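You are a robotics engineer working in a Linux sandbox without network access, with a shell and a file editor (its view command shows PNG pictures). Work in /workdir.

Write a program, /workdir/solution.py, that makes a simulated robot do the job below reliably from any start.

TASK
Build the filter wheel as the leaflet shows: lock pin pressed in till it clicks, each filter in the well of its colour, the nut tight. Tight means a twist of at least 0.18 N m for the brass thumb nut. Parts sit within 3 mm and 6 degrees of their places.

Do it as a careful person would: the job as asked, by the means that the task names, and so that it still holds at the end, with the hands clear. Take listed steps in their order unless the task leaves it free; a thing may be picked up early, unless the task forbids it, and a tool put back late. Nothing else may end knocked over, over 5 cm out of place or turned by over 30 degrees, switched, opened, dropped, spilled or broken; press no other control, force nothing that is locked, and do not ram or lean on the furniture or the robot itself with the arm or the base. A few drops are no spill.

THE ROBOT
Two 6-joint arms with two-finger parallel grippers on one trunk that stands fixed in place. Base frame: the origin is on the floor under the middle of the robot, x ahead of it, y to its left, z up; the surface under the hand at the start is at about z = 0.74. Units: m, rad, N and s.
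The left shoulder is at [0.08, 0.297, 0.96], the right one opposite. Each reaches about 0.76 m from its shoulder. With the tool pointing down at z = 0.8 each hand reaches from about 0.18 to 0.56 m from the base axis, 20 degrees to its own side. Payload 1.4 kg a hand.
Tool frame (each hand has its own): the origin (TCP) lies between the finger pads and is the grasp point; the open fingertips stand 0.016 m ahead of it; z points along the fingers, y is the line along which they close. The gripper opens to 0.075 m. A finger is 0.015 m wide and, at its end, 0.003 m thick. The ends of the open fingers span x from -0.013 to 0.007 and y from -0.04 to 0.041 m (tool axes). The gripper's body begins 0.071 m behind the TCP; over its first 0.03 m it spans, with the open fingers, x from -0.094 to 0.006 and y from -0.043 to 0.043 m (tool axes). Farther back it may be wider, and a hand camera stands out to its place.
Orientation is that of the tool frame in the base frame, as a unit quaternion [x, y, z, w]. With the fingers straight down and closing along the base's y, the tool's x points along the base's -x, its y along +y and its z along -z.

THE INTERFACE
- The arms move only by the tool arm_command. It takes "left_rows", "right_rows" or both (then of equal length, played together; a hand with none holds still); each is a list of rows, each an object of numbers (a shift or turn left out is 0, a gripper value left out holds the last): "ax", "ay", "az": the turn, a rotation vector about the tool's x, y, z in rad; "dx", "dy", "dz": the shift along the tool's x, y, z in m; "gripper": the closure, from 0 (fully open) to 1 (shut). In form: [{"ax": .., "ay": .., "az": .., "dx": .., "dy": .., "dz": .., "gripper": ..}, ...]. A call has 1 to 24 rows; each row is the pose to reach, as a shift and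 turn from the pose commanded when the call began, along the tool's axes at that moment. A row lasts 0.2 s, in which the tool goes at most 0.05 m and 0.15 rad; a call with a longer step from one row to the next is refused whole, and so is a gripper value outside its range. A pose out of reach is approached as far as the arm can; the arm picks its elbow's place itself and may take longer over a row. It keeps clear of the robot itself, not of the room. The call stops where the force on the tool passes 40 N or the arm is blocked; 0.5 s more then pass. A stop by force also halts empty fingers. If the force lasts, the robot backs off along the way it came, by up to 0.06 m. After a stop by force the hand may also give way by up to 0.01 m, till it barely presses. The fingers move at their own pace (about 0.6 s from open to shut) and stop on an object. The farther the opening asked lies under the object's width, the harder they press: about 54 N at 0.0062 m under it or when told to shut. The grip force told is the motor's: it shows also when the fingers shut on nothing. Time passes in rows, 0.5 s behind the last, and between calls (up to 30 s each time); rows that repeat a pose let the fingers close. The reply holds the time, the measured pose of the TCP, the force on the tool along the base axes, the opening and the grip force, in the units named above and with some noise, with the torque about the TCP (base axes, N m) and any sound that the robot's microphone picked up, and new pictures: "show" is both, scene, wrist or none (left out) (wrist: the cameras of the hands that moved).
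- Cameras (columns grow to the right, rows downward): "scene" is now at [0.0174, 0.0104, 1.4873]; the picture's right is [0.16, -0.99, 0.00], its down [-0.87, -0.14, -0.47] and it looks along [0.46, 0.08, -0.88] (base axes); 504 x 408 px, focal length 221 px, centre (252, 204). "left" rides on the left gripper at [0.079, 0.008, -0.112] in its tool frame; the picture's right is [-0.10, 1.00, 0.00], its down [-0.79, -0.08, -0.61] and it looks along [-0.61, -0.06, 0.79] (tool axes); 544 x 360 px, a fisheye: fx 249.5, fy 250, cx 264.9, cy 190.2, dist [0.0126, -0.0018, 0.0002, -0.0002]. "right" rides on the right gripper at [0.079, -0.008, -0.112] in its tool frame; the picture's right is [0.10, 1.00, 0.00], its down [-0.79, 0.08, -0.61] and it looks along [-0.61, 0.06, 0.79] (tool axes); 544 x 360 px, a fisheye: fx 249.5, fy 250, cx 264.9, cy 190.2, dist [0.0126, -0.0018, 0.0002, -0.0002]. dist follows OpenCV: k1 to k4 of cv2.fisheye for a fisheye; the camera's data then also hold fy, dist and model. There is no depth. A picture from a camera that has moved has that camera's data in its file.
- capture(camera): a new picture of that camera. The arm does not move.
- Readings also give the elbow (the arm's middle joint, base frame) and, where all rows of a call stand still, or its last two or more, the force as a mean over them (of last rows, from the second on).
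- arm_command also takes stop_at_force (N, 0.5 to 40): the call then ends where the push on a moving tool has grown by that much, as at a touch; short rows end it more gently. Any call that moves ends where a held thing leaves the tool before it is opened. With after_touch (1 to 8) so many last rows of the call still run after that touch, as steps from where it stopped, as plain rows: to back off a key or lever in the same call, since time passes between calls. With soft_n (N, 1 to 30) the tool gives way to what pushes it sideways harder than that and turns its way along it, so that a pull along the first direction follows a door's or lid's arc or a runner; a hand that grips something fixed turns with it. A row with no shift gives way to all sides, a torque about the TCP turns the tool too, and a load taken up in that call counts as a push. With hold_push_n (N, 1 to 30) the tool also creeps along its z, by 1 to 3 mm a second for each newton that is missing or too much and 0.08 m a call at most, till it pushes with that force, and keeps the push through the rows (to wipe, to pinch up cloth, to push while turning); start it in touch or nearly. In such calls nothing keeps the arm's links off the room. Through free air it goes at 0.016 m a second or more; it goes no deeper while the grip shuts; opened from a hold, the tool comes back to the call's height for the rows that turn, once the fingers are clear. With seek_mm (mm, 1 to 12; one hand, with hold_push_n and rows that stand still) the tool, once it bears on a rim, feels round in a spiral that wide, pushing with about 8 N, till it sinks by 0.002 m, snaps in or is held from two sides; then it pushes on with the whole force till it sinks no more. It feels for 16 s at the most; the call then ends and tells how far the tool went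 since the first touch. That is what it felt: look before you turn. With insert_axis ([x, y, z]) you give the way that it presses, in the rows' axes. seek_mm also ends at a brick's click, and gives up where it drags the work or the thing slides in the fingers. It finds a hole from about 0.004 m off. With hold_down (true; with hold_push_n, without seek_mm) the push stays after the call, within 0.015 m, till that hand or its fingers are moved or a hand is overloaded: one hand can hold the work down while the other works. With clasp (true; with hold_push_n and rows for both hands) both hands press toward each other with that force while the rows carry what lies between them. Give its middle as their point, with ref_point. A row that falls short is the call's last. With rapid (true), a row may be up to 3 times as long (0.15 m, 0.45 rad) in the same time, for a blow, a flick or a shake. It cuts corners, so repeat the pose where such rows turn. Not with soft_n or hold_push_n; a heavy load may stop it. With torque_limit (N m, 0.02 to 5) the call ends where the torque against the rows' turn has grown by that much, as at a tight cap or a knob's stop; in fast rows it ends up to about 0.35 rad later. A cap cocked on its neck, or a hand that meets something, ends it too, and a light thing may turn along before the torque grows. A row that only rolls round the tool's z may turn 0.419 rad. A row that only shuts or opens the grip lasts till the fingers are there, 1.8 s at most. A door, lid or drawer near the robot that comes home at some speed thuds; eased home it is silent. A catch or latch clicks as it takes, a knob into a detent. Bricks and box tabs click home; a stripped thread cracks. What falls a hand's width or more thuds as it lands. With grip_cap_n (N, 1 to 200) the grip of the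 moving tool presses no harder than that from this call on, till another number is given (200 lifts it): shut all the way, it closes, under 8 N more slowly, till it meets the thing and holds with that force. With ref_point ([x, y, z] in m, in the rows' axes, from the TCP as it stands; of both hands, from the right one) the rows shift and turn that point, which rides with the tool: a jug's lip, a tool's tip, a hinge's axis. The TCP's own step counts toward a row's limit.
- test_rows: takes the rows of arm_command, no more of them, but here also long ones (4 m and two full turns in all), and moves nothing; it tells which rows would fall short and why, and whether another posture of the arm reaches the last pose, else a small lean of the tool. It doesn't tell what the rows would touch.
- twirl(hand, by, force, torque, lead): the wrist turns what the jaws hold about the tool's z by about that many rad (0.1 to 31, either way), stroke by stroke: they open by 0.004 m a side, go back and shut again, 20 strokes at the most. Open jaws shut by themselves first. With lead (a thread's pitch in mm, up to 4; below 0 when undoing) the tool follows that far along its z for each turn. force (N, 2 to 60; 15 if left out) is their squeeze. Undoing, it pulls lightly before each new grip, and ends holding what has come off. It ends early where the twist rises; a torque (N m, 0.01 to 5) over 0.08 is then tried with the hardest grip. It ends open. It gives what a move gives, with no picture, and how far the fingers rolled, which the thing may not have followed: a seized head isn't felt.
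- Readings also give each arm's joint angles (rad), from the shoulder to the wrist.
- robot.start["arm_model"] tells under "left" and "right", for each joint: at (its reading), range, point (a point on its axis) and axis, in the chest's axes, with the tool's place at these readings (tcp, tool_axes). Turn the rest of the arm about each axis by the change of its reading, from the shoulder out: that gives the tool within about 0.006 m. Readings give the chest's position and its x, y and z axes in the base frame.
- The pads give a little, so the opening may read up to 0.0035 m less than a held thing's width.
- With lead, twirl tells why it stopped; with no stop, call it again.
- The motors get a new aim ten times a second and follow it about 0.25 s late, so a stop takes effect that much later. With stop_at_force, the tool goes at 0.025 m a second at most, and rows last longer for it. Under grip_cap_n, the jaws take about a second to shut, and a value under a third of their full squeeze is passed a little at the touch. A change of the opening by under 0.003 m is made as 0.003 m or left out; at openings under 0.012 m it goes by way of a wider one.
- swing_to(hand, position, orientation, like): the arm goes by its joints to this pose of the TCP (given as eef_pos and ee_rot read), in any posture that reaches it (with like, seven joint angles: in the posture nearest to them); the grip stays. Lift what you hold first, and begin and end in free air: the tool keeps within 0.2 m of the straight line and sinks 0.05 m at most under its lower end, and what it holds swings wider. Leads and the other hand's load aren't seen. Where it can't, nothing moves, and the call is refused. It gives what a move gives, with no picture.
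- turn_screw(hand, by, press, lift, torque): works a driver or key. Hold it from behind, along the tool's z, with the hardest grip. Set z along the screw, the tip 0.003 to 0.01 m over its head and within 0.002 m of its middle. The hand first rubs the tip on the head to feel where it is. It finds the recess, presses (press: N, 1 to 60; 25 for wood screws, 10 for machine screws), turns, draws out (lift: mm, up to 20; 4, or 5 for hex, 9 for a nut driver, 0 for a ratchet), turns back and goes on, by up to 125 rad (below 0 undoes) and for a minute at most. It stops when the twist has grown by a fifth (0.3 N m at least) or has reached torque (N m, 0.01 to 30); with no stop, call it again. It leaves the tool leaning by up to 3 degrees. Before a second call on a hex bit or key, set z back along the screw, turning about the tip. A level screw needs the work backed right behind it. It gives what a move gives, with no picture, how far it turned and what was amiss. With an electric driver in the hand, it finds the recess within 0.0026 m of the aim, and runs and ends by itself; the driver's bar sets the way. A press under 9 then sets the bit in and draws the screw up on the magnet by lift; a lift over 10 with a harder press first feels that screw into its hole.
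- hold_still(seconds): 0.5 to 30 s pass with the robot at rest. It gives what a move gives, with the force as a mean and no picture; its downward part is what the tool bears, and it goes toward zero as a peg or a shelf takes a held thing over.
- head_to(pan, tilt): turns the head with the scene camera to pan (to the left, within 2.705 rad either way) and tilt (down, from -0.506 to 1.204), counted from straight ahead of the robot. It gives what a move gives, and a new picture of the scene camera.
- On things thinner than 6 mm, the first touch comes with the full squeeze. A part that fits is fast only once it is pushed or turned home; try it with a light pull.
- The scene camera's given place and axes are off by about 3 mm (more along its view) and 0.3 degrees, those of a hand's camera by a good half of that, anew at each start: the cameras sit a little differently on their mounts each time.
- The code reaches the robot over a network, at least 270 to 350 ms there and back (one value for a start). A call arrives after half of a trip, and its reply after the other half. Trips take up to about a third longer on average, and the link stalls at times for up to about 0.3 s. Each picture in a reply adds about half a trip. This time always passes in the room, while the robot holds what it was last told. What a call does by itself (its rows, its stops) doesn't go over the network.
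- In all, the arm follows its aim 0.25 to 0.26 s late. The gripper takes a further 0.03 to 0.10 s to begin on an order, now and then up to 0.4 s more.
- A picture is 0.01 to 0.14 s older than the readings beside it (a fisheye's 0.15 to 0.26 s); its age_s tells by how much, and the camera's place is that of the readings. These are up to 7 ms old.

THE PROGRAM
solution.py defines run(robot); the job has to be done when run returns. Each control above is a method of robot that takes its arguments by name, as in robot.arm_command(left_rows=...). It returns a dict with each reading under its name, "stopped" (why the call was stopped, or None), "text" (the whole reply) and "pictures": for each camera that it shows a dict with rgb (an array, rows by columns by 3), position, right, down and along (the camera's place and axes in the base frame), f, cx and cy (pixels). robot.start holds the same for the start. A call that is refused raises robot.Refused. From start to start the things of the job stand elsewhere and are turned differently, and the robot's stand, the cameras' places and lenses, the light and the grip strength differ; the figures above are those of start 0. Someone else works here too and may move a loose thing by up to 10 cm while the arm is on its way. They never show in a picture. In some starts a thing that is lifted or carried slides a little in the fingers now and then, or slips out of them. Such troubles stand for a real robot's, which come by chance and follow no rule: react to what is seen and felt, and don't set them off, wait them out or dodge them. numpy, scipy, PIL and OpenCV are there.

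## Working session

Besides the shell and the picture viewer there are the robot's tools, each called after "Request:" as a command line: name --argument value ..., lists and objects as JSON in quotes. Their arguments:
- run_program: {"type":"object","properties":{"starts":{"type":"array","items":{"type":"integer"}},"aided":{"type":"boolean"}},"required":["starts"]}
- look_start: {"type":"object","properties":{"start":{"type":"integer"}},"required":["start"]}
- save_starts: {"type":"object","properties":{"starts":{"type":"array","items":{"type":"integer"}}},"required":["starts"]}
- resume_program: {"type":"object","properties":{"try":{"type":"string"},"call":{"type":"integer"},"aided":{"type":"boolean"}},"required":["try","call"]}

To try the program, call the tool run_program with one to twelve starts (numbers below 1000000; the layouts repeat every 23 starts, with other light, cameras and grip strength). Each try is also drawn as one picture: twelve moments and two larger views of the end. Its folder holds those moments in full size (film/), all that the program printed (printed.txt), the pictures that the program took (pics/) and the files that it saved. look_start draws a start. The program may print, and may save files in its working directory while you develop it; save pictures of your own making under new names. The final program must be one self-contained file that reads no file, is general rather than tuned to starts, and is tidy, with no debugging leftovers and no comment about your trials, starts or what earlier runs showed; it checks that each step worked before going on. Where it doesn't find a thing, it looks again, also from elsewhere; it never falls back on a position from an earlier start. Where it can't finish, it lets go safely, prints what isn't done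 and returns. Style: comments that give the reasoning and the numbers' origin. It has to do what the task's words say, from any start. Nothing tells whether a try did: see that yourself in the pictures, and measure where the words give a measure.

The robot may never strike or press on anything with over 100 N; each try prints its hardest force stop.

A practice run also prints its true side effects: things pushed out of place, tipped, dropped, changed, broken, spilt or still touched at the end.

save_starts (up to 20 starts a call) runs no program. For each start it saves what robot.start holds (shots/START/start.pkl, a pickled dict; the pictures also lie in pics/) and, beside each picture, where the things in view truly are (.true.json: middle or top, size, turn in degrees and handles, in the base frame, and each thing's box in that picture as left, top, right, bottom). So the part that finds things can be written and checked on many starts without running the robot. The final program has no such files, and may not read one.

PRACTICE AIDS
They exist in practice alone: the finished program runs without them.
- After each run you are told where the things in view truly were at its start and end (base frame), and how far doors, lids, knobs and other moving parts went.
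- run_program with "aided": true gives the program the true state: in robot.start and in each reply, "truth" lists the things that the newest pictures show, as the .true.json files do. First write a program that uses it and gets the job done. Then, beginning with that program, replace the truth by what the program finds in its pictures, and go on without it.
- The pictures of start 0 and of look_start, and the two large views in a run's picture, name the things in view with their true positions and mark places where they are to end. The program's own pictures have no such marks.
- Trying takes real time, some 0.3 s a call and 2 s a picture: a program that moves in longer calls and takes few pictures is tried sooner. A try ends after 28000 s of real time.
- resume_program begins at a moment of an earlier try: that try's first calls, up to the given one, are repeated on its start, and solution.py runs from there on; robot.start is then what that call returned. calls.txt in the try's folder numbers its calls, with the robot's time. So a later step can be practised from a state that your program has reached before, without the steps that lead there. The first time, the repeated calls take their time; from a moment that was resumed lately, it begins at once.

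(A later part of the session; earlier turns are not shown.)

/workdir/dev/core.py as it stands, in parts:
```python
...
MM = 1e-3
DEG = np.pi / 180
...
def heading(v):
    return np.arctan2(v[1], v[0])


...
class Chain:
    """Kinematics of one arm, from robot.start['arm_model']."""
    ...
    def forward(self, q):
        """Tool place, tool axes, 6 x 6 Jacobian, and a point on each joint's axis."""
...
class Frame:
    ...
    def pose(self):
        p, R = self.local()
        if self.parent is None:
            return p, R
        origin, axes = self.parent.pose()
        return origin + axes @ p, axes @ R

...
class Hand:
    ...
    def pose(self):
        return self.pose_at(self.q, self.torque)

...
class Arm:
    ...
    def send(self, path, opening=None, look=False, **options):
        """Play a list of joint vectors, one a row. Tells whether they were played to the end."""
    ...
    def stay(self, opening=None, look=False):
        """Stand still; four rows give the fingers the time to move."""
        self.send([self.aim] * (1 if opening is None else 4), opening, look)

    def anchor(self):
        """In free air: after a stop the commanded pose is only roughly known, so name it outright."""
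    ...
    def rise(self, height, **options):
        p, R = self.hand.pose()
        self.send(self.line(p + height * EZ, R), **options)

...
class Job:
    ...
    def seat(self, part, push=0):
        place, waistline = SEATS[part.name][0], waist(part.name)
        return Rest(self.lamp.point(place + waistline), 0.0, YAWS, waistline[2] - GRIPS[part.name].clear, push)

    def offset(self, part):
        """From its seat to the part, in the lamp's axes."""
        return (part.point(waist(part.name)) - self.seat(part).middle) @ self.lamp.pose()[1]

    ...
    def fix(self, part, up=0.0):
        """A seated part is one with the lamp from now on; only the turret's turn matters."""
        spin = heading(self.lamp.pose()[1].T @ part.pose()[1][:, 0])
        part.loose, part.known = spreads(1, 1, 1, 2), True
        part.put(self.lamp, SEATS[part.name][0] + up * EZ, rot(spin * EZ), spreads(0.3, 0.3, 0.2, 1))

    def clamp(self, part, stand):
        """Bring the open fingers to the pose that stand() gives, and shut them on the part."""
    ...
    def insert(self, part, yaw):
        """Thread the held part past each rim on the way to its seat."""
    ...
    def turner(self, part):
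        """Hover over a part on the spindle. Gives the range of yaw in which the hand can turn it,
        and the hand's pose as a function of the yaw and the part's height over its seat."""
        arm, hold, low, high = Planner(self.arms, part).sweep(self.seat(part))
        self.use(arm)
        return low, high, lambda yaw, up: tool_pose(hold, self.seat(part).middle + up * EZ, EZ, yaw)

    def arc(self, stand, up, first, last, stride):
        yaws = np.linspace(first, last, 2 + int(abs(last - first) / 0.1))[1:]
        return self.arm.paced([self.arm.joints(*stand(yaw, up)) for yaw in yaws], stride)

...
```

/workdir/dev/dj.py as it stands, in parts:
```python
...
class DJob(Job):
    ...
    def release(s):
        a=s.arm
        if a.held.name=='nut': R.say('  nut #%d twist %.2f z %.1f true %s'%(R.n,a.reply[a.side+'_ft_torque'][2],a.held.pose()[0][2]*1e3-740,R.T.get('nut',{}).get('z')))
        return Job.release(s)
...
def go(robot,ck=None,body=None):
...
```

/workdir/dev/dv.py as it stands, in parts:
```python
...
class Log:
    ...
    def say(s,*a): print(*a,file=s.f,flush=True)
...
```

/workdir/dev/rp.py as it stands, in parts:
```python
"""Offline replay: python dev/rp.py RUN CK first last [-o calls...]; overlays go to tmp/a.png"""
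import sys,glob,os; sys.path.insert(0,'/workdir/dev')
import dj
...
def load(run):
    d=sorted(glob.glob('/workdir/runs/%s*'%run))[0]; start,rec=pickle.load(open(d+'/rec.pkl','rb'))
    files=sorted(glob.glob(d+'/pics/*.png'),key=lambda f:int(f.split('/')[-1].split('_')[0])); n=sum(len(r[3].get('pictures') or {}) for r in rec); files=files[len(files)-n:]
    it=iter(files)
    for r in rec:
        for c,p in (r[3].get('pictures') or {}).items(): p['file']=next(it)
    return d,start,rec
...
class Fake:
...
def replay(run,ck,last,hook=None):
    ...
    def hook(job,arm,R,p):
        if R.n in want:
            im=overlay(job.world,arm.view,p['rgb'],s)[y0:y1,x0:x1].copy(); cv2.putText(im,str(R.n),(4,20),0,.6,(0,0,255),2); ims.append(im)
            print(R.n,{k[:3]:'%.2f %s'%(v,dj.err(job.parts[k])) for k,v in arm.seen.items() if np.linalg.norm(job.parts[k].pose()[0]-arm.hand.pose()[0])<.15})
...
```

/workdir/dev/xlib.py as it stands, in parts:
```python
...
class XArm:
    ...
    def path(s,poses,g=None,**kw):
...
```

```bash
cd /workdir; sed -n 1,218p src/b_shapes.py; ls runs/035_start4/ck*
```

```text
# ---------------------------------------------------------------- shapes
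#
# Sizes are in mm, each part with its origin in the middle of its underside. They are the
# parts' own, as measured with the hand cameras. Colours are linear RGB over the table's.

BLACK, GREY, STEEL = (0.05, 0.05, 0.05), (0.38, 0.4, 0.46), (1.3, 1.33, 1.4)
WHITE, BRASS, SLATE = (1.9, 1.95, 2.05), (0.6, 0.36, 0.04), (0.115, 0.125, 0.155)
GLOW, DARK = (1.7, 1.5, 0.7), (0.08, 0.08, 0.08)
TINTS = {'purple': (0.4, 0.13, 0.85), 'blue': (0.085, 0.31, 1.25), 'green': (0.07, 0.65, 0.19),
         'yellow': (1.6, 1.18, 0.06), 'orange': (1.6, 0.48, 0.07), 'red': (1.18, 0.08, 0.075)}
# In the hand's shadow these may be brighter or darker than the table: only their outlines tell.
PALE = ('diffuser', 'washer')
# The wells lie on a 52 mm circle, at these angles from the turret's tab.
WELLS = {name: polar(52 * MM, angle * DEG) for name, angle in
         dict(purple=210, blue=150, green=90, yellow=30, orange=330, red=270).items()}
WINDOW = np.array([0, -52, 38]) * MM
SOCKET = np.array([88, 0, 38]) * MM


class Tube:
    """An upright cylinder, perhaps with holes (x, y, radius) right through it."""

    def __init__(self, colour, radius, low, high, at=(0, 0), bore=0, holes=(), bevel=0.0,
                 edges='top foot wall bore'):
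        self.colour, self.edges = np.array(colour), edges.split()
        self.radius, self.low, self.high, self.bevel = np.array([radius, low, high, bevel]) * MM
        self.at, self.bore = np.array([*at[:2], 0]) * MM, bore * MM
        self.holes = [np.array(hole) * MM for hole in ([(*at[:2], bore)] if bore else holes)]
        self.middle = self.at + EZ * (self.low + self.high) / 2
        self.span = np.hypot(self.radius, (self.high - self.low) / 2)

    @staticmethod
    def chord(origin, rays, x, y, radius):
        """Where rays enter and leave an endless upright cylinder (NaN for a miss)."""
        offset, flat = origin[:2] - (x, y), rays[:, :2]
        a, b = np.sum(flat * flat, axis=1) + 1e-12, flat @ offset
        square = b * b - a * (offset @ offset - radius ** 2)
        root = np.sqrt(np.where(square > 0, square, np.nan))
        return (-b - root) / a, (-b + root) / a

    def hit(self, origin, rays):
        """Distance along each ray (inf for a miss) and the surface's normal there."""
        faces = (np.array([[self.low], [self.high]]) - origin[2]) / (rays[:, 2] + 1e-12)
        enter, leave = self.chord(origin, rays, *self.at[:2], self.radius)
        near, far = np.maximum(enter, faces.min(0)), np.minimum(leave, faces.max(0))
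        outward = (origin + near[:, None] * rays - self.at) * [1, 1, 0] / self.radius
        normals = np.where((near > enter)[:, None], -np.sign(rays[:, 2:]) * EZ, outward)
        for hole in self.holes:
            enter, leave = self.chord(origin, rays, *hole)
            inside = (enter < near) & (near < leave)
            near = np.where(inside, leave, near)
            normals[inside] = -0.8 * EZ     # little light gets into a hole
        return np.where((near < far) & (near > 0), near, np.inf), normals

    def curves(self, step):
        """Edges as (points, tangents, outward directions, radius of rounding)."""
        rims = (('top', self.radius - self.bevel, self.high - self.bevel, 1, 1, self.bevel),
                ('foot', self.radius - self.bevel, self.low + self.bevel, 1, -1, self.bevel),
                ('bore', self.bore, self.high, -1, 1, 0))
        for name, radius, z, out, up, rounding in rims:
            if name in self.edges and radius > 0:
                count = int(np.clip(2 * np.pi * radius / step, 8, 80))
                angles = (np.arange(count) + 0.5) * 2 * np.pi / count
                radial = np.c_[np.cos(angles), np.sin(angles), 0 * angles]
                yield (self.at + radius * radial + z * EZ, np.cross(EZ, radial),
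                       unit(out * radial + up * EZ), rounding, name)
        if 'wall' in self.edges:
            for sense in (1, -1):
                yield line(self.at + (self.low + self.bevel) * EZ,
                           self.at + (self.high - self.bevel) * EZ, step, None, self.radius,
                           'wall', sense)

    def gap(self, points):
        """Distance of points from the solid, holes not counted; negative inside."""
        out = np.linalg.norm((points - self.at)[:, :2], axis=1) - self.radius
        up = np.maximum(self.low - points[:, 2], points[:, 2] - self.high)
        return np.hypot(np.maximum(out, 0), np.maximum(up, 0)) + np.minimum(np.maximum(out, up), 0)


def line(a, b, step, outward, rounding, name, sense=1):
    count = int(np.clip(np.linalg.norm(b - a) / step, 1, 30))
    points = a + np.outer((np.arange(count) + 0.5) / count, b - a)
    tangents = np.tile(sense * unit(b - a), (count, 1))
    return points, tangents, None if outward is None else np.tile(outward, (count, 1)), rounding, name


class Block:
    """A convex solid: all points with normal . point <= offset for each (normal, offset)."""

    def __init__(self, colour, planes, middle, span, lines=()):
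        planes = np.array(planes, float)
        planes /= np.linalg.norm(planes[:, :3], axis=1, keepdims=True)
        self.colour, self.normals, self.offsets = np.array(colour), planes[:, :3], planes[:, 3] * MM
        self.middle, self.span, self.lines = np.array(middle) * MM, span * MM, lines

    def hit(self, origin, rays):
        slope = rays @ self.normals.T + 1e-12
        reach = (self.offsets - self.normals @ origin) / slope
        entries = np.where(slope < 0, reach, -np.inf)
        near, far = entries.max(1), np.where(slope > 0, reach, np.inf).min(1)
        return np.where((near < far) & (near > 0), near, np.inf), self.normals[entries.argmax(1)]

    def curves(self, step):
        for k, (a, b, outward, rounding) in enumerate(self.lines):
            yield line(np.array(a) * MM, np.array(b) * MM, step, unit(np.array(outward, float)),
                       rounding * MM, k)

    def gap(self, points):
        beyond = points @ self.normals.T - self.offsets
        return beyond.max(1)


def box(colour, low, high, rounding=None):
    """An upright box; with a radius of rounding its twelve edges can be fitted to a picture."""
    low, high = np.array(low, float), np.array(high, float)
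    middle, half, lines = (low + high) / 2, (high - low) / 2, []
    if rounding is not None:
        for axis, signs in itertools.product(range(3), itertools.product((-1, 1), repeat=2)):
            outward, along = np.insert(signs, axis, 0), np.eye(3)[axis] * (half[axis] - 2 * rounding)
            centre = middle + outward * (half - rounding)
            lines.append((centre - along, centre + along, outward, rounding))
    planes = np.vstack([np.c_[np.eye(3), high], -np.c_[np.eye(3), low]])
    return Block(colour, planes, middle, np.linalg.norm(half), lines)


def cell(tint):
    return [Tube(BLACK, 15.95, 0, 14.8, bevel=0.3),
            Tube(tint, 15.96, 5, 10.8, edges='top'),
            Tube(tint, 13.05, 14.8, 15.1, edges='top')]


def leaflet():
    """An A3 sheet that leans back by 30 degrees, with its pictures as dark patches."""
    up, back = np.array([0.5, 0, 0.866]), np.array([0.866, 0, -0.5])

    def patch(shade, left, right, low, high, proud=0.3, deep=0):
        planes = [(*up, high), (*-up, -low), (*EY, -left), (*-EY, right), (*-back, proud), (*back, deep)]
        middle = up * (low + high) / 2 - EY * (left + right) / 2
        return Block((shade,) * 3, planes, middle, np.hypot(right - left, high - low) / 2 + deep)

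    return [patch(1.4, -212, 212, 0, 303, proud=0, deep=6),
            patch(0.2, -145, -60, 22, 72), patch(0.25, 62, 142, 9, 74),
            patch(0.5, -190, -120, 105, 148), patch(0.55, -102, 199, 92, 130),
            patch(0.15, -194, -117, 193, 237), patch(0.5, -93, 172, 190, 232),
            patch(0.6, -206, 0, 272, 292)]


SHAPES = {
    'floor': [box((np.nan,) * 3, (-1500, -1500, -2), (0, 1500, -1))],   # masks what lies off the table
    'leaflet': leaflet(),
    'lamp': [box(SLATE, (-100, -88, 1.4), (104, 88, 38), rounding=4),
             Tube(STEEL, 22.1, 38, 41, at=WINDOW / MM, bore=18.5, edges='top'),
             Tube(GLOW, 18.5, 38, 38.2, at=WINDOW / MM, edges=''),
             Tube(WHITE, 8.85, 38, 51, at=SOCKET / MM, bore=3.1, edges='top wall bore'),
             Tube(SLATE, 5, 38, 86, edges=''),
             Tube(GREY, 3, 86, 104, edges='')],
    'turret': [Tube(GREY, 78, 0.4, 4.2, holes=[(*well[:2] / MM, 14) for well in WELLS.values()],
                    edges='top foot'),
               Tube(GREY, 10.5, 0.4, 4.1, at=SOCKET / MM, bore=3.5, edges='top foot'),
               Tube(GREY, 15, 4.2, 34, bore=5.5, edges='top wall bore'),
               *[Tube(TINTS[name], 20.4, 4.2, 9, at=well / MM, bore=16.5, edges='top foot bore')
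                 for name, well in WELLS.items()]],
    'collar': [Tube(BRASS, 12, 0, 14, bore=5.5, bevel=0.3, edges='top foot wall')],
    'diffuser': [Tube(WHITE, 17.7, 0, 11.9, edges='top')],
    'pin': [Tube(TINTS['red'], 7, 14, 34, bevel=0.8), Tube(GREY, 2.5, 0, 14, edges='wall')],
    'holder': [Tube(SLATE, 24, 0, 2.5, edges='top foot'), Tube(SLATE, 20, 2.5, 20, bore=3.6, edges='top wall bore')],
    **{name: cell(tint) for name, tint in TINTS.items()},
    'keeper': [Tube(BLACK, 39.1, 0, 2, bore=15.5, edges='top foot'), Tube(BLACK, 19.5, 2, 14, bore=15.5)],
    'washer': [Tube(WHITE, 17.85, 0, 10, bore=3.4, edges='top bore')],
    'nut': [Tube(BRASS, 14.1, 4, 15, bore=3.1, bevel=0.3, edges='top wall bore'),
            Tube(BRASS, 8.5, 0, 4, bore=3.1, edges='')],
}

# Where test_rows says that a hand meets the robot's body, with 20 mm to spare.
TRUNK = box(DARK, (-300, -500, 0), (175, 500, 865))

# The diameter that the jaws take, and from where to where along the axis; how far above the part's
# underside the fingers must end, to clear the rims around its seat (mm); its weight (N).
Grip = namedtuple('Grip', 'width low high clear weight')
GRIPS = {name: Grip(*np.array(sizes) * MM, weight) for name, (*sizes, weight) in dict(
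    collar=(24, 0, 14, 2, 0.4), diffuser=(35.4, 0, 12, 4, 0.15), turret=(30, 4, 34, 12, 0.9),
    pin=(14, 14, 34, 17, 0.05), keeper=(39, 2, 14, 3.5, 0.2), washer=(35.7, 0, 10, 1, 0.6),
    nut=(28, 4, 15, 3, 0.6), **dict.fromkeys(TINTS, (32, 0, 15, 6, 0.1))).items()}
TWINS = [('collar', 'nut'), ('diffuser', 'washer'), tuple(TINTS)]     # parts of like shape


def waist(name):
    return (GRIPS[name].low + GRIPS[name].high) / 2 * EZ


def axis_of(yaw, tilt):
    return rot(yaw * EZ) @ rot(-tilt * EY) @ EZ


def underside(name, tilt):
    """How far a tilted part reaches below the middle of its gripped length."""
    return max(solid.radius * abs(np.sin(tilt)) + (waist(name)[2] - z) * np.cos(tilt)
               for solid in SHAPES[name] for z in (solid.low, solid.high))


def hand_shape(opening):
    """The two wedge fingers and the gripper's body, in the tool's axes."""
    solids, half = [], opening / 2 / MM
    for s in (-1, 1):
        common = [(1, 0, 0, 6.6), (0, -s, 0, -half), (0, 0, 1, 16.8), (0, 0, -1, 75),
                  (-1, 0, 0.895, 19.3), (0, s, 0, half + 24)]
        corners = [(-34, 1.1, -16.5), (-6.9, -0.5, 13.8), (6, 0, 16.85), (6.6, 2.7, 17.1),
                   (6.65, 7.67, -11.2), (6.8, 20.4, -42)]
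        corners = [(x, s * (half + y), z) for x, y, z in corners]
        outline = [(a, b, out, 0) for a, b, out in
                   zip(corners, corners[1:], [(0, -s, 0), (0, -s, 0), EZ, (0, s, 0), (0, s, 0)])]
        middle = (-30, s * (half + 10), -35)
        solids += [Block(DARK, common + [(0, s, 0.176, half + 5.7)], middle, 70, outline),
                   Block(DARK, common + [(0, s, 0.412, half + 3.1)], middle, 70)]
    # The body is marked as of unknown colour, which masks it in the pictures.
    return solids + [box((np.nan,) * 3, (-94, -max(half + 30, 55), -200), (9, max(half + 30, 55), -57))]

runs/035_start4/ck110.pkl
runs/035_start4/ck122.pkl
runs/035_start4/ck131.pkl
runs/035_start4/ck137.pkl
runs/035_start4/ck148.pkl
runs/035_start4/ck153.pkl
runs/035_start4/ck164.pkl
runs/035_start4/ck175.pkl
runs/035_start4/ck192.pkl
runs/035_start4/ck20.pkl
runs/035_start4/ck212.pkl
runs/035_start4/ck229.pkl
runs/035_start4/ck245.pkl
runs/035_start4/ck261.pkl
runs/035_start4/ck283.pkl
runs/035_start4/ck3.pkl
runs/035_start4/ck309.pkl
runs/035_start4/ck328.pkl
runs/035_start4/ck344.pkl
runs/035_start4/ck37.pkl
runs/035_start4/ck58.pkl
runs/035_start4/ck89.pkl
```

```bash
cd /workdir; export OMP_NUM_THREADS=1; cat > tmp/mk.py <<'E'
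import sys; sys.path.insert(0,'/workdir/dev')
from rp import *
run,ck,last=sys.argv[1],int(sys.argv[2]),int(sys.argv[3])
job,R=replay(run,ck,last)
job.pending=None; job.hook(None); pickle.dump((job,R.T),open('/workdir/tmp/ck%d.pkl'%last,'wb')); print(R.n)
E
time python tmp/mk.py 035_start4 344 503
cat > solution.py <<'E'
import sys; sys.path.insert(0,'/workdir/dev')
from dj import *
def body(job,R):
    nut=job.parts['nut']; arm=job.arm
    def note(tag):
        r=arm.reply; s=arm.side; T=np.array(r[s+'_ft_torque']); F=np.array(r[s+'_ft_force']); Rt=arm.hand.pose()[1]
        J=arm.chain.forward(arm.hand.q)[2]
        R.say(tag,'yaw %.1f'%(heading(Rt[:,1])/DEG-90),'nut',R.T['nut']['yaw'],'wash',R.T['washer']['yaw'],'keep',R.T['keeper']['yaw'],'tur',R.T['turret']['yaw'],'lamp',R.T['lamp']['yaw'],'T',T,'F',F,'tau',J.T@np.r_[F,T],'spring',(arm.aim-arm.hand.q)*Chain.STIFF,'open %.1f'%(arm.hand.opening*1e3),'off',(arm.hand.pose()[0]-job.seat(nut).middle)*1e3)
    low,high,stand=job.turner(nut); up=job.offset(nut)[2]; R.say('range',low/DEG,high/DEG,'up',up)
    yaw=heading(arm.hand.pose()[1][:,1])-np.pi/2
    arm.stay(look=True); note('start')
    arm.rise(.03,look=True); arm.anchor(); 
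    for y0 in (yaw,high,high-20*DEG,high-50*DEG):
        arm.send(job.arc(stand,.03+up,heading(arm.hand.pose()[1][:,1])-np.pi/2,y0,.04),look=True)
        job.clamp(nut,lambda: stand(y0,up)); note('gripped'); y=y0
        for k in range(12):
            arm.send(job.arc(stand,up,y,y-2*DEG,.02)); y-=2*DEG; note(' step %d'%k)
            if arm.reply[arm.side+'_ft_torque'][2]>.6: break
        arm.stay(look=True); note('still')
        job.release(); job.fix(nut,up); note('released'); arm.rise(.03)
    # loosen
    y0=high-50*DEG
    arm.send(job.arc(stand,.03+up,heading(arm.hand.pose()[1][:,1])-np.pi/2,y0,.04),look=True)
    job.clamp(nut,lambda: stand(y0,up)); note('gripped'); y=y0
    for k in range(14):
        arm.send(job.arc(stand,up,y,y+2*DEG,.02)); y+=2*DEG; note(' back %d'%k)
    for k in range(24):
        arm.send(job.arc(stand,up,y,y-2*DEG,.02)); y-=2*DEG; note(' forth %d'%k)
    job.release(); job.fix(nut,up); arm.rise(.04)
def run(robot): go(robot,'/workdir/tmp/ck503.pkl',body)
E
```

```text
503
real	0m12.331s
user	0m12.031s
sys	0m0.160s
```

Request:
resume_program --try "035_start4" --call 503 --aided true

```text
start 4: the program ran to its end; ended at 1910 s after 92 calls; force stops 1, the hardest at 40 N; side effects: none; picture: runs/036_start4/film.png
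truly, at the start (base frame, m): filter viewer lamp middle [0.532, 0.04, 0.792], turned -91.0 degrees; opal diffuser middle [0.377, 0.229, 0.746], turned -50.0 degrees; brass collar middle [0.358, 0.317, 0.747], turned -96.0 degrees; filter turret middle [0.563, 0.279, 0.757], turned 19.0 degrees; red filter cell middle [0.506, -0.192, 0.748], turned 148.0 degrees; orange filter cell middle [0.476, -0.13, 0.748], turned -72.0 degrees; yellow filter cell middle [0.659, -0.214, 0.748], turned -167.0 degrees; green filter cell middle [0.582, -0.399, 0.748], turned 143.0 degrees; blue filter cell middle [0.394, 0.048, 0.748], turned 108.0 degrees; purple filter cell middle [0.603, -0.098, 0.748], turned 89.0 degrees; keeper ring middle [0.382, -0.146, 0.747], turned 127.0 degrees; thick washer middle [0.697, -0.315, 0.745], turned 81.0 degrees; brass thumb nut middle [0.579, -0.254, 0.747], turned -66.0 degrees; lock pin middle [0.403, 0.447, 0.747], turned 4.0 degrees; pin holder middle [0.425, 0.375, 0.75], turned -90.0 degrees
truly, at the end (base frame, m): filter viewer lamp middle [0.532, 0.04, 0.792], turned -91.0 degrees; filter turret middle [0.532, 0.031, 0.809], turned -91.0 degrees; red filter cell middle [0.481, 0.043, 0.804], turned 178.0 degrees; orange filter cell middle [0.505, -0.003, 0.804], turned -63.0 degrees; yellow filter cell middle [0.557, -0.004, 0.804], turned -147.0 degrees; green filter cell middle [0.584, 0.041, 0.804], turned 172.0 degrees; blue filter cell middle [0.559, 0.086, 0.804], turned 127.0 degrees; purple filter cell middle [0.508, 0.087, 0.804], turned 109.0 degrees; keeper ring middle [0.533, 0.041, 0.819], turned 148.0 degrees; thick washer middle [0.533, 0.041, 0.832], turned 37.0 degrees; brass thumb nut middle [0.532, 0.042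, 0.844], turned -5.0 degrees; lock pin middle [0.53, -0.046, 0.798], turned 128.0 degrees; leaflet middle [0.845, -0.033, 0.873], turned -83.0 degrees
ok 12
```

```bash
cd /workdir; grep -v '^  #' runs/036_start4/log.txt | grep -v 'nut #' | sed -E 's/ wash [-0-9.]+ keep [-0-9.]+ tur [-0-9.]+ lamp [-0-9.]+//; s/ +/ /g; s/ spring \[[^]]*\]//' | cut -c1-170; grep -E 'heard|STOP' runs/036_start4/log.txt;  grep -oE 'wash [-0-9.]+ keep [-0-9.]+ tur [-0-9.]+ lamp [-0-9.]+' runs/036_start4/log.txt | uniq -c
```

```text
range -88.71564061170226 36.28435938829775 up -0.005499999999999936
start yaw 1.2 nut -35.0 T [-0.01 -0.07 0.03] F [-0.9 0.4 -0.5] tau [0.01 0.3 0.4 0.2 0.02 0.01] open 37.6 off [-7.17 -0.3 5.46]
gripped yaw 1.3 nut -35.0 T [0.08 0.04 0.07] F [0.4 0.3 0.4] tau [-0.31 -0.15 -0.11 -0. 0.16 -0. ] open 26.6 off [-6.02 -0. 5.53]
 step 0 yaw 1.2 nut -35.0 T [0.32 0.03 0.43] F [-0.4 -1.5 0. ] tau [0.38 0.15 0.06 0.09 0.2 0.21] open 26.7 off [-5.52 1.19 5.4 ]
 step 1 yaw 0.6 nut -35.0 T [0.01 0.09 0.62] F [ 0.5 -1.5 0. ] tau [-0.04 -0.05 -0.29 -0.19 0.12 0.55] open 26.7 off [-5.49 1.16 5.41]
still yaw 0.5 nut -35.0 T [-0.03 0.01 0.54] F [ 0.1 -1.6 0.4] tau [ 0.19 -0.31 -0.43 -0.25 0.05 0.52] open 26.7 off [-5.89 0.17 5.5 ]
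released yaw 0.7 nut -35.0 T [-0.01 -0.04 0. ] F [-0.7 1.3 0.3] tau [-0.43 -0.05 0.25 0.21 0.16 -0.05] open 37.7 off [-5.89 -0.15 5.75]
gripped yaw 36.1 nut -35.0 T [-0.06 -0.02 0.04] F [-0.7 0.6 0.3] tau [-0.14 -0.11 0.09 0.15 0.02 0.03] open 26.3 off [-5.61 -3.74 5.45]
 step 0 yaw 35.9 nut -35.0 T [0.37 0.2 0.58] F [ 0.8 -1.9 0.5] tau [ 0.11 -0.07 -0.2 -0.05 0.15 0.29] open 26.3 off [-5.07 -1.99 5.3 ]
 step 1 yaw 34.3 nut -35.0 T [ 0.05 -0.11 0.46] F [-5.3 3.6 -0.8] tau [-0.8 1.04 1.83 1.44 0.26 0.1 ] open 26.4 off [-5.12 -2.14 4.93]
 step 2 yaw 32.5 nut -35.0 T [0.27 0.26 0.72] F [ 3.4 -4.7 -0.1] tau [ 0.63 -0.16 -1.04 -0.88 -0.13 0.59] open 26.6 off [-4.87 -1.45 5.98]
still yaw 32.3 nut -35.0 T [0.29 0.19 0.65] F [ 0.9 -2.3 -0.5] tau [ 0.2 0.36 -0.07 -0.12 0.02 0.4 ] open 26.6 off [-5.91 -3.36 5.19]
released yaw 32.4 nut -35.0 T [-0.02 -0.01 -0.01] F [ 0.7 -1.2 0.4] tau [ 0.4 -0.36 -0.47 -0.33 -0.1 0.07] open 37.6 off [-6.17 -3.1 4.23]
gripped yaw 16.3 nut -35.0 T [-0.06 -0.03 -0.1 ] F [0.2 0.2 0.2] tau [-0.05 -0.17 -0.14 -0.09 -0.02 -0.04] open 26.5 off [-4.53 -1.21 5.73]
 step 0 yaw 15.4 nut -35.0 T [ 0.06 -0.03 0.14] F [ 1. -1.9 -0.5] tau [ 0.5 0.06 -0.38 -0.37 -0.11 0.17] open 26.4 off [-4.51 -1.16 6.03]
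 step 1 yaw 13.6 nut -35.0 T [0.13 0.07 0.25] F [ 1.1 -3. 1.7] tau [ 0.89 -1.02 -1.18 -0.59 -0.11 0.25] open 26.3 off [-3.7 0.58 5.8 ]
 step 2 yaw 12.3 nut -35.0 T [-0.04 -0.08 0.27] F [-0.3 -1.1 0.6] tau [ 0.33 -0.44 -0.39 -0.22 -0.02 0.29] open 26.2 off [-4.06 0.27 5.52]
 step 3 yaw 10.8 nut -35.0 T [0.06 0.01 0.43] F [-1. -0.5 -0.2] tau [0.06 0.21 0.27 0.18 0.1 0.31] open 26.1 off [-3.83 0.25 5.4 ]
 step 4 yaw 9.2 nut -35.0 T [ 0.11 -0.01 0.61] F [-0.9 -1. 1. ] tau [ 0.09 -0.44 -0.22 0.01 0.22 0.45] open 26.1 off [-3.41 0.64 5.46]
still yaw 9.3 nut -35.0 T [0.21 0.04 0.63] F [ 0.5 -2.6 0.8] tau [ 0.47 -0.46 -0.66 -0.33 0.13 0.48] open 26.1 off [-4.18 -0.45 5.49]
released yaw 9.3 nut -35.0 T [0. 0.03 0.03] F [0.1 0.4 0.8] tau [-0.24 -0.37 -0.2 -0.02 0.1 0.01] open 38.1 off [-3.82 0.15 5.55]
gripped yaw -13.8 nut -35.0 T [-0.07 0.03 -0.05] F [ 0.2 -0.3 -0.5] tau [ 0.14 0.21 0.06 -0.02 -0.12 0.02] open 26.5 off [-5.06 1.75 5.78]
 step 0 yaw -14.2 nut -35.0 T [-0.09 -0.04 0.14] F [-0.9 0.6 -0.6] tau [-0.19 0.35 0.46 0.22 0.05 0.14] open 26.5 off [-4.75 2.07 5.73]
 step 1 yaw -16.1 nut -35.0 T [-0.03 0.04 0.21] F [ 1.3 -1.1 0.2] tau [-0.02 -0.26 -0.57 -0.36 0.03 0.23] open 26.3 off [-4.27 2.09 5.95]
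 step 2 yaw -17.6 nut -35.0 T [0.12 0.03 0.29] F [ 0.1 -1. -1. ] tau [0.15 0.54 0.25 0.07 0.1 0.2 ] open 26.2 off [-4.24 2.25 5.82]
 step 3 yaw -19.2 nut -35.0 T [0.32 0. 0.43] F [-0.3 -1. 1.6] tau [ 0.12 -0.69 -0.47 -0.08 0.32 0.21] open 26.1 off [-3.87 2.46 5.85]
 step 4 yaw -20.8 nut -35.0 T [ 0.15 -0.06 0.58] F [-1.5 -1.3 0.3] tau [ 0.41 -0.06 0.13 0.14 0.18 0.43] open 26.1 off [-3.61 2.46 5.97]
 step 5 yaw -22.3 nut -35.0 T [0.18 0. 0.68] F [-1.4 -1.8 -0.7] tau [0.52 0.49 0.45 0.25 0.17 0.53] open 26.2 off [-3.48 2.57 6.12]
still yaw -22.2 nut -35.0 T [ 0.26 -0.11 0.68] F [-1.7 -1.1 -0.9] tau [0.27 0.59 0.64 0.34 0.35 0.43] open 26.2 off [-4.1 1.83 5.69]
released yaw -22.0 nut -35.0 T [-0.01 -0.02 -0.01] F [-0.8 -0.1 -0.4] tau [ 0.26 0.25 0.32 0.17 -0.08 0.01] open 38.2 off [-4.09 1.62 5.8 ]
gripped yaw -13.9 nut -35.0 T [-0.02 -0.02 -0.02] F [-1.6 0.2 -0.5] tau [ 0.33 0.39 0.61 0.35 -0.12 -0. ] open 26.5 off [-6.14 0.91 4.73]
 back 0 yaw -12.9 nut -34.0 T [-0.24 -0.13 -0.17] F [-3.3 3.9 -2.1] tau [-0.82 1.37 1.98 1.04 0.09 -0.16] open 26.5 off [-5.72 1.63 4.6 ]
 back 1 yaw -11.1 nut -33.0 T [ 0.16 0.17 -0.13] F [ 1.7 -0.9 -1.6] tau [ 0.12 0.84 0.18 -0.02 -0.06 -0.15] open 26.5 off [-6.43 0.54 5.18]
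 back 2 yaw -9.2 nut -30.0 T [ 0.15 0.15 -0.1 ] F [ 1.2 -0.8 -1.3] tau [ 0.17 0.72 0.21 0.03 -0.07 -0.13] open 26.5 off [-6.31 0.68 5.31]
 back 3 yaw -6.7 nut -28.0 T [ 0.11 -0.05 -0.05] F [-1.1 1.3 -0.3] tau [-0.28 0.34 0.61 0.4 0.18 -0.16] open 26.5 off [-6.18 0.5 5.08]
 back 4 yaw -4.9 nut -26.0 T [ 0.14 0.08 -0.07] F [-1.6 -0.2 -0.5] tau [ 0.57 0.54 0.7 0.47 -0.13 -0.13] open 26.4 off [-6.18 0.18 5.08]
 back 5 yaw -2.7 nut -24.0 T [ 0.3 0.14 -0.05] F [ 0.8 0. -2.3] tau [-0.16 1.38 0.85 0.36 0.13 -0.22] open 26.4 off [-6.34 0.18 5.24]
 back 6 yaw -0.5 nut -2.0 T [-0.04 -0.04 -0.07] F [ 3.2 -0.9 -0.8] tau [-0.33 0.01 -0.76 -0.68 0.03 0.01] open 26.8 off [-6.47 -0.94 5.56]
 back 7 yaw 1.5 nut 0.0 T [ 0.03 0. -0.01] F [-1. 0.5 -1.7] tau [ 0.03 1.01 0.93 0.43 -0.03 -0.06] open 26.8 off [-6.41 -0.77 5.19]
 back 8 yaw 3.3 nut 2.0 T [0.2 0.14 0. ] F [-0.3 0. -0.3] tau [ 0.08 0.41 0.4 0.31 0.05 -0.13] open 26.8 off [-6.37 -0.97 5.06]
 back 9 yaw 5.3 nut 4.0 T [-0.05 0.08 -0.11] F [-3.7 4. 0.3] tau [-0.82 0.46 1.53 1.18 0.21 -0.26] open 26.8 off [-6.37 -1.33 4.6 ]
 back 10 yaw 7.8 nut 6.0 T [-0.05 -0.15 -0.04] F [-2.2 2.3 -1.3] tau [-0.47 0.85 1.2 0.65 0.15 -0.11] open 26.8 off [-6.04 -1.36 5.01]
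 back 11 yaw 9.6 nut 8.0 T [ 0.02 0.03 -0.06] F [ 0.9 0.5 -0.5] tau [-0.41 0.24 0.06 -0.03 0.09 -0.08] open 26.8 off [-6.13 -1.64 5.46]
 back 12 yaw 11.6 nut 10.0 T [-0.09 -0.14 -0.05] F [-2.4 1.9 -0.8] tau [-0.23 0.57 0.99 0.58 0.05 -0.08] open 26.8 off [-5.9 -1.54 5.26]
 back 13 yaw 13.5 nut 12.0 T [-0.05 -0.09 -0.07] F [-2.4 1.2 -1.3] tau [ 0.12 0.85 1.09 0.6 -0.08 -0.1 ] open 26.8 off [-5.99 -1.94 5.16]
 forth 0 yaw 13.1 nut 11.0 T [-0.31 -0.1 0.01] F [-0.4 -0.4 0.8] tau [ 0.28 -0.65 -0.48 -0.3 -0.23 0.22] open 26.8 off [-6.15 -1.24 5.35]
 forth 1 yaw 11.3 nut 9.0 T [-0.26 -0.22 0.06] F [-0.6 -0.7 1.4] tau [ 0.42 -1.03 -0.75 -0.42 -0.15 0.26] open 26.8 off [-5.17 0.18 4.87]
 forth 2 yaw 9.4 nut 7.0 T [-0.11 -0.08 0.09] F [-0.8 -0.1 0.3] tau [ 0.16 -0.21 -0.04 -0.02 -0.06 0.14] open 26.8 off [-5.34 0.3 4.79]
 forth 3 yaw 7.1 nut 5.0 T [-0.19 -0.14 0.05] F [-3.1 2. -0.4] tau [-0.2 0.39 1.02 0.64 0.01 0.05] open 26.8 off [-5.94 -0.38 4.75]
 forth 4 yaw 5.2 nut 3.0 T [-0.21 -0.06 0.07] F [-0.8 0.3 0.6] tau [-0.01 -0.38 -0.11 -0.03 -0.08 0.17] open 26.8 off [-5.35 0.21 5.01]
 forth 5 yaw 3.3 nut 1.0 T [-0.21 -0.06 0.07] F [ 0.1 -0.2 -0.2] tau [-0. -0.08 -0.15 -0.19 -0.11 0.19] open 26.8 off [-5.36 0.38 4.95]
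 forth 6 yaw 1.3 nut -1.0 T [-0.27 -0.12 0.04] F [-0.5 0.7 -0.7] tau [-0.24 0.2 0.23 -0. -0.07 0.16] open 26.8 off [-5.34 0.64 5. ]
 forth 7 yaw -0.7 nut -3.0 T [-0.21 0.05 0.08] F [-2.6 0.9 1.1] tau [ 0.16 -0.34 0.38 0.41 -0.15 0.15] open 26.8 off [-5.42 0.42 4.97]
 forth 8 yaw -2.5 nut -4.0 T [-0.23 -0.05 0.03] F [1.1 0.2 1.5] tau [-0.41 -1.03 -0.93 -0.5 0.02 0.16] open 26.8 off [-6.09 -0.29 5. ]
 forth 9 yaw -4.8 nut -7.0 T [-0.2 -0.12 0.07] F [-2.1 1. 1.8] tau [-0.01 -0.88 -0.11 0.11 -0.02 0.13] open 26.8 off [-4.9 1.78 4.81]
 forth 10 yaw -6.7 nut -9.0 T [-0.09 0.13 0.05] F [ 0. -0.2 2. ] tau [ 0.04 -0.97 -0.65 -0.17 -0.08 0.12] open 26.8 off [-5.28 1.41 5.15]
 forth 11 yaw -9.0 nut -11.0 T [-0.16 -0.12 0.06] F [-0.4 0.8 0.2] tau [-0.33 -0.21 -0.02 -0.04 0.06 0.1 ] open 26.8 off [-5.22 1.57 5.02]
 forth 12 yaw -10.7 nut -13.0 T [-0.2 -0.06 0.09] F [-0.8 0.2 0.2] tau [ 0.02 -0.17 0.02 -0. -0.09 0.18] open 26.8 off [-5.37 1.29 4.98]
 forth 13 yaw -12.7 nut -15.0 T [-0.27 -0.12 0.08] F [-0.8 1. 0. ] tau [-0.35 -0.11 0.13 0.02 -0. 0.17] open 26.8 off [-5.32 1.5 5.11]
 forth 14 yaw -14.9 nut -17.0 T [-0.14 0.05 0.06] F [0.3 0.4 0.3] tau [-0.32 -0.19 -0.15 -0.07 0. 0.12] open 26.8 off [-5.24 1.62 5.04]
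 forth 15 yaw -17.0 nut 11.0 T [-0.26 -0.13 0.07] F [-1.7 1.8 0. ] tau [-0.48 0.02 0.5 0.27 0.05 0.12] open 26.8 off [-5.06 2.05 5.14]
 forth 16 yaw -19.0 nut 9.0 T [-0.14 0.23 0.05] F [ 1.6 0.2 -0.2] tau [-0.55 0.09 -0.2 -0.13 -0. 0.14] open 26.8 off [-5.27 1.72 5.4 ]
 forth 17 yaw -21.1 nut 7.0 T [-0.03 0.07 0.05] F [-1. 1.6 -0.5] tau [-0.55 0.48 0.73 0.46 0.14 0.02] open 26.8 off [-4.69 2.79 4.79]
 forth 18 yaw -23.1 nut 5.0 T [-0.17 -0.13 0.02] F [-2. 1.3 0.9] tau [-0.12 -0.4 0.24 0.22 -0.03 0.06] open 26.8 off [-4.7 2.49 4.99]
 forth 19 yaw -24.8 nut 3.0 T [-0.19 0.11 0.07] F [ 2.3 -0.6 0.8] tau [-0.37 -0.65 -0.99 -0.58 -0.04 0.18] open 26.8 off [-5.26 1.68 5.48]
 forth 20 yaw -27.2 nut 1.0 T [-0.04 0.04 0.05] F [-0.6 0.6 0.3] tau [-0.18 -0.05 0.17 0.16 0.03 0.06] open 26.8 off [-4.53 3.2 4.99]
 forth 21 yaw -29.3 nut -1.0 T [-0.05 0. 0.07] F [ 0. -0.5 -0.4] tau [ 0.16 0.16 0.04 -0.03 -0.06 0.1 ] open 26.8 off [-4.39 3.26 5.46]
 forth 22 yaw -31.1 nut -3.0 T [-0.04 0.01 0.07] F [ 1.2 -1.5 -1.6] tau [ 0.33 0.62 -0. -0.21 -0.09 0.11] open 26.8 off [-4.19 3.66 5.75]
 forth 23 yaw -33.1 nut -5.0 T [0. 0.13 0.03] F [-0.3 0.1 -0.6] tau [-0. 0.46 0.42 0.25 -0.03 0.07] open 26.8 off [-4.29 3.49 5.25]
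END ok done 12 calls 595 real 932 | col [ 1. -0. 0.] t0 dif [-0.1 -0. 0. ] t0 tur [1. 0.2 0. ] t0 pin [ 0. -0.5 -0.5] t0 pur [ 0.5 1.2 -0.2] t0 blu [ 0.6 0.2 -0.2] t0 gre
     36 wash 34.0 keep 148.0 tur -91.0 lamp -91.0
     23 wash 40.0 keep 148.0 tur -91.0 lamp -91.0
      9 wash 37.0 keep 148.0 tur -91.0 lamp -91.0
```

```bash
cd /workdir; cat > tmp/nt5.py <<'E'
import sys,pickle,glob,numpy as np
from scipy.spatial.transform import Rotation
for d in sorted(glob.glob('/workdir/runs/%s_*'%sys.argv[1])):
    st,rec=pickle.load(open(d+'/rec.pkl','rb'))
    idx=[i for i,r in enumerate(rec) if 'torque_limit' in r[2]]
    if not idx: continue
    side='left' if 'left_rows' in rec[idx[-1]][2] else 'right'
    def st(i):
        r=rec[i][3]; T=r.get('truth') or []; t=[x for x in T if 'nut' in x['name']]; w=[x for x in T if 'washer' in x['name']]; R=Rotation.from_quat(r[side+'_ee_rot']).as_matrix()
        return (t[0]['yaw'] if t else np.nan),np.degrees(np.arctan2(R[1,1],R[0,1])),r[side+'_ft_torque'][2],r[side+'_opening']*1e3,w[0]['yaw'] if w else np.nan,np.degrees(np.arccos(-R[2,2])),r[side+'_finger_force']
    print(d[-7:],'lean %.0f'%st(idx[-1])[5],'open',' '.join('%.1f'%st(i)[3] for i in idx if i-1 not in idx))
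    print('   slips',[(i-idx[-1],round((st(i-1)[0]-st(i)[0]-st(i-1)[1]+st(i)[1]+180)%360-180)) for i in range(idx[0],idx[-1]+1) if st(i)[6]>20 and abs((st(i-1)[0]-st(i)[0]-st(i-1)[1]+st(i)[1]+180)%360-180)>3.5],'washer',[int(st(i)[4]) if st(i)[4]==st(i)[4] else None for i in idx[::2][-8:]])
    print('   end',' '.join('%.0f/%.0f:%.2f'%((st(i-1)[0]-st(i)[0]+20)%360-20,(st(i-1)[1]-st(i)[1]+20)%360-20,st(i)[2]) for i in range(idx[-1],idx[-1]+9) if i<len(rec) and st(i)[6]>20))
E
python tmp/nt5.py 035; python tmp/nt5.py 034 2>&1 | tail -20
```

```text
035_start0 left 23 free 0.00..0.08 -0.02/124 0.23/123 0.35/120 0.37/117 0.04/117 -0.01/117 grip 54.2
035_start1 left 23 free 0.00..0.09 -0.10/148 0.31/147 0.44/143 0.01/143 -0.01/143 grip 60.0
035_start11 right 32 free 0.01..0.09 -0.05/13 0.19/11 0.14/11 0.10/11 0.25/10 0.31/8 0.54/5 -0.01/5 -0.02/5 grip 53.5
035_start12 left 36 free 0.00..0.09 -0.05/-29 0.24/-30 0.37/-33 -0.03/-33 -0.04/-33 grip 53.2
035_start13 left 23 free 0.01..0.10 -0.03/88 0.29/87 0.41/84 0.04/84 0.00/84 grip 53.7
035_start15 left 28 free -0.03..0.12 -0.02/-50 0.18/-51 0.26/-55 0.28/-58 0.31/-59 0.28/-60 0.26/-60 0.32/-60 0.41/-61 0.04/-61 -0.01/-61 grip 54.9
035_start16 left 24 free -0.01..0.10 -0.01/-110 0.24/-111 0.39/-114 -0.02/-115 -0.01/-115 grip 60.3
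035_start17 left 23 free -0.01..0.08 -0.03/156 0.23/156 0.38/152 0.04/152 0.01/152 grip 58.1
035_start4 left 28 free 0.01..0.11 0.08/-35 0.69/-35 0.18/-35 0.00/-35 grip 57.9
035_start6 left 33 free 0.00..0.10 -0.06/178 0.29/176 0.36/173 0.53/169 -0.01/169 -0.03/169 grip 55.2
035_start7 left 23 free 0.00..0.10 -0.04/-61 0.26/-62 0.35/-65 0.48/-68 -0.08/-68 -0.02/-68 grip 55.9
035_start8 left 23 free 0.01..0.10 -0.08/-12 0.21/-13 0.29/-15 0.33/-18 0.43/-21 0.03/-21 0.00/-21 grip 52.8
_start0 lean 2 open 27.0 26.1 26.7 26.4 26.4 27.0 26.1 26.7 26.7 26.4
   slips [] washer [-68, -68, -68, -68, -68, -68, -68, -68]
   end 19/19:-0.02 1/1:0.23 3/4:0.35 3/4:0.37 0/-0:0.04
_start1 lean 2 open 26.2 26.9 26.2 26.6 26.6 26.2 26.9 26.2 26.6 26.6
   slips [] washer [-2, -2, -2, -2, -2, -2, -2, -2]
   end 14/14:-0.10 1/1:0.31 4/3:0.44 0/-0:0.01
start11 lean 34 open 26.4 26.1 26.1 26.4 26.4 26.4 26.4 26.4 26.7 26.7 26.7 26.7 27.0 27.0 26.7 26.7 26.4 26.1 26.1 26.4 26.4 26.1 26.4 27.0
   slips [(-1, -22)] washer [-111, -109, -109, -179, 111, 107, 108, 113]
   end 12/12:-0.05 2/2:0.19 0/4:0.14 0/4:0.10 1/3:0.25 2/4:0.31 3/4:0.54 0/-0:-0.01
start12 lean 18 open 26.7 26.7 26.7 27.0 26.7 26.7 26.7 26.2 26.2 26.2 26.5 26.5 26.7 26.7 26.7 26.7 26.7 26.7
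   slips [] washer [37, 47, 53, 56, 76, 92, 104, 168]
   end 20/20:-0.05 1/1:0.24 3/4:0.37 0/-0:-0.03
start13 lean 4 open 26.4 27.1 26.4 26.7 26.7 26.4 27.1 26.1 26.7 26.7
   slips [] washer [-80, -80, -80, -80, -80, -80, -80, -80]
   end 16/16:-0.03 1/2:0.29 3/3:0.41 0/-0:0.04
start15 lean 42 open 26.4 27.0 26.4 26.7 26.7 26.4 27.0 26.4 26.7 26.4 26.7 26.7 26.4 26.7 26.4 26.7 26.7 26.0 27.0 26.4 26.4 26.7
   slips [] washer [-120, -117, -111, -102, -93, -84, -73, -77]
   end 17/16:-0.02 1/2:0.18 4/4:0.26 3/3:0.28 1/4:0.31 1/4:0.28 0/5:0.26 0/3:0.32 1/4:0.41
start16 lean 10 open 26.3 26.5 26.5 26.6 26.6 26.8 26.8 26.8 26.8 26.6 26.5
   slips [] washer [3, 3, 3, 3, 3, 3, 3, 3]
   end 43/43:-0.01 1/1:0.24 3/4:0.39 1/-0:-0.02
start17 lean 3 open 26.8 26.4 26.6 26.8 26.2 26.8 26.4 26.4 26.8 26.4
   slips [] washer [-142, -142, -142, -142, -142, -142, -142, -142]
   end 20/19:-0.03 0/1:0.23 4/3:0.38 0/-0:0.04
_start4 lean 38 open 26.3 26.8 26.3 26.8 26.5 26.5 26.8 26.4 26.8 26.2 26.8 26.6 26.4 26.8 26.3 26.8 26.4 29.1 26.9 26.3 26.6
   slips [(-24, 5), (0, -25)] washer [125, 125, 125, 125, 125, 37, 37, 34]
   end 9/34:0.08 0/1:0.69 0/-0:0.18
_start6 lean 30 open 26.7 26.7 26.2 26.9 26.0 26.9 26.5 26.7 26.7 26.2 26.9 26.5 26.7 26.7 26.2 26.9 26.2
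   slips [] washer [-74, -74, -74, -73, -73, -73, -73, -73]
   end 40/41:-0.06 2/2:0.29 3/3:0.36 4/4:0.53 0/-0:-0.01
_start7 lean 2 open 26.4 26.8 26.4 26.7 26.7 26.3 26.8 26.4 26.7 26.8
   slips [] washer [-53, -53, -53, -53, -53, -53, -53, -54]
   end 19/20:-0.04 1/1:0.26 3/4:0.35 3/3:0.48 0/-0:-0.08
_start8 lean 1 open 26.3 26.7 26.9 26.7 26.3 26.7 26.9 26.7 26.1 26.5
   slips [] washer [-43, -43, -43, -43, -43, -43, -43, -43]
   end 62/63:-0.08 1/2:0.21 2/4:0.29 3/3:0.33 3/4:0.43 0/0:0.03
```

```bash
cd /workdir; python - <<'E'
import pickle
st,rec=pickle.load(open('runs/036_start4/rec.pkl','rb'))
print([t for t in rec[-2][3]['truth'] if 'nut' in t['name'] or 'washer' in t['name'] or 'keeper' in t['name']])
print(rec[20][3]['text'])
E
cat > solution.py <<'E'
import sys; sys.path.insert(0,'/workdir/dev')
from dj import *
def body(job,R):
    nut=job.parts['nut']; arm=job.arm
    def note(tag):
        r=arm.reply; s=arm.side; T=np.array(r[s+'_ft_torque'])
        R.say(tag,'%.1f'%(heading(arm.hand.pose()[1][:,1])/DEG-90),'n%d'%R.T['nut']['yaw'],'w%d'%R.T['washer']['yaw'],'T%.2f'%T[2],'o%.1f'%(arm.hand.opening*1e3))
    low,high,stand=job.turner(nut); up=job.offset(nut)[2]+2*MM
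    arm.rise(.03,look=True); arm.anchor(); 
    def cycle(y0,moves):
        arm.send(job.arc(stand,.03+up,heading(arm.hand.pose()[1][:,1])-np.pi/2,y0,.04),look=True)
        job.clamp(nut,lambda: stand(y0,up)); note('G'); y=y0
        for sign,count,limit in moves:
            for k in range(count):
                arm.send(job.arc(stand,up,y,y+sign*DEG,.02)); y+=sign*DEG; note('+' if sign>0 else '-')
                if arm.reply[arm.side+'_ft_torque'][2]>limit or y<low or y>high: break
        job.release(); job.fix(nut,up-2*MM); note('R'); arm.rise(.03)
    cycle(high-30*DEG,[(2,5,9),(-2,25,.5),(2,8,9),(-2,25,.5)])
    cycle(high,[(-2,40,.5)])
    cycle(high-40*DEG,[(2,14,9),(-2,40,.5)])
    cycle(high,[(-2,40,.6),(2,8,9)])
    arm.rise(.02,look=True)
def run(robot): go(robot,'/workdir/tmp/ck503.pkl',body)
E
```

```text
[{'name': 'keeper ring', 'centre': [0.533, 0.041, 0.819], 'size': [0.078, 0.078, 0.014], 'yaw': 148.0, 'tilt': 0, 'foot_top_z': [0.812, 0.826]}, {'name': 'thick washer', 'centre': [0.533, 0.041, 0.832], 'size': [0.036, 0.036, 0.01], 'yaw': 37.0, 'tilt': 0, 'foot_top_z': [0.827, 0.837]}, {'name': 'brass thumb nut', 'centre': [0.532, 0.042, 0.844], 'size': [0.028, 0.028, 0.015], 'yaw': -5.0, 'tilt': 0, 'foot_top_z': [0.837, 0.852]}]
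t: 1771.2
left_eef_pos: [0.5315, 0.0436, 0.8523]
left_ee_rot: [-0.297, 0.897, 0.082, 0.318]
left_ft_force: [0.7, -1.2, 0.4]
left_mean force: [1.23, -1.41, 0.14]
left_ft_torque: [-0.02, -0.01, -0.01]
left_opening: 0.0376
left_finger_force: 0.1
left_joint angles: [0.614, 0.942, 0.0, 1.004, 0.909, 2.183, 1.162]
left_elbow: [0.2508, 0.1648, 1.1149]
right_eef_pos: [0.2396, -0.5002, 1.0031]
right_ee_rot: [0.425, 0.905, 0.013, -0.013]
right_ft_force: [0.4, 0.2, -0.6]
right_mean force: [0.13, -0.02, -0.2]
right_ft_torque: [0.0, -0.02, 0.0]
right_opening: 0.0383
right_finger_force: 0.1
right_joint angles: [-0.852, 0.188, 0.0, 1.532, 1.454, 1.559, 0.026]
right_elbow: [0.106, -0.352, 1.2191]
left joints allow a turn about the tool's z of: [3.316, -0.873]
chest position: [0.0, -0.0, 0.9599]
chest axes: [[1.0, 0.0, 0.0], [0.0, 1.0, 0.0], [0.0, 0.0, 1.0]]
head pan, tilt: [0.152, 1.0]
stops so far: 1, the hardest at 40 N
```

Request:
resume_program --try "035_start4" --call 503 --aided true

```text
start 4: the program ran to its end; ended at 1921 s after 101 calls; force stops 0; side effects: none; picture: runs/037_start4/film.png
truly, at the start (base frame, m): filter viewer lamp middle [0.532, 0.04, 0.792], turned -91.0 degrees; opal diffuser middle [0.377, 0.229, 0.746], turned -50.0 degrees; brass collar middle [0.358, 0.317, 0.747], turned -96.0 degrees; filter turret middle [0.563, 0.279, 0.757], turned 19.0 degrees; red filter cell middle [0.506, -0.192, 0.748], turned 148.0 degrees; orange filter cell middle [0.476, -0.13, 0.748], turned -72.0 degrees; yellow filter cell middle [0.659, -0.214, 0.748], turned -167.0 degrees; green filter cell middle [0.582, -0.399, 0.748], turned 143.0 degrees; blue filter cell middle [0.394, 0.048, 0.748], turned 108.0 degrees; purple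 filter cell middle [0.603, -0.098, 0.748], turned 89.0 degrees; keeper ring middle [0.382, -0.146, 0.747], turned 127.0 degrees; thick washer middle [0.697, -0.315, 0.745], turned 81.0 degrees; brass thumb nut middle [0.579, -0.254, 0.747], turned -66.0 degrees; lock pin middle [0.403, 0.447, 0.747], turned 4.0 degrees; pin holder middle [0.425, 0.375, 0.75], turned -90.0 degrees
truly, at the end (base frame, m): filter viewer lamp middle [0.532, 0.04, 0.792], turned -91.0 degrees; filter turret middle [0.532, 0.031, 0.809], turned -91.0 degrees; red filter cell middle [0.481, 0.043, 0.804], turned 178.0 degrees; orange filter cell middle [0.505, -0.003, 0.804], turned -63.0 degrees; yellow filter cell middle [0.557, -0.004, 0.804], turned -147.0 degrees; green filter cell middle [0.584, 0.041, 0.804], turned 172.0 degrees; blue filter cell middle [0.559, 0.086, 0.804], turned 127.0 degrees; purple filter cell middle [0.508, 0.087, 0.804], turned 109.0 degrees; keeper ring middle [0.533, 0.041, 0.819], turned 148.0 degrees; thick washer middle [0.533, 0.041, 0.832], turned 50.0 degrees; brass thumb nut middle [0.532, 0.042, 0.844], turned -34.0 degrees; lock pin middle [0.53, -0.046, 0.798], turned 128.0 degrees; leaflet middle [0.845, -0.033, 0.873], turned -83.0 degrees; pin holder middle [0.425, 0.375, 0.75], turned -90.0 degrees
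ok 12
```

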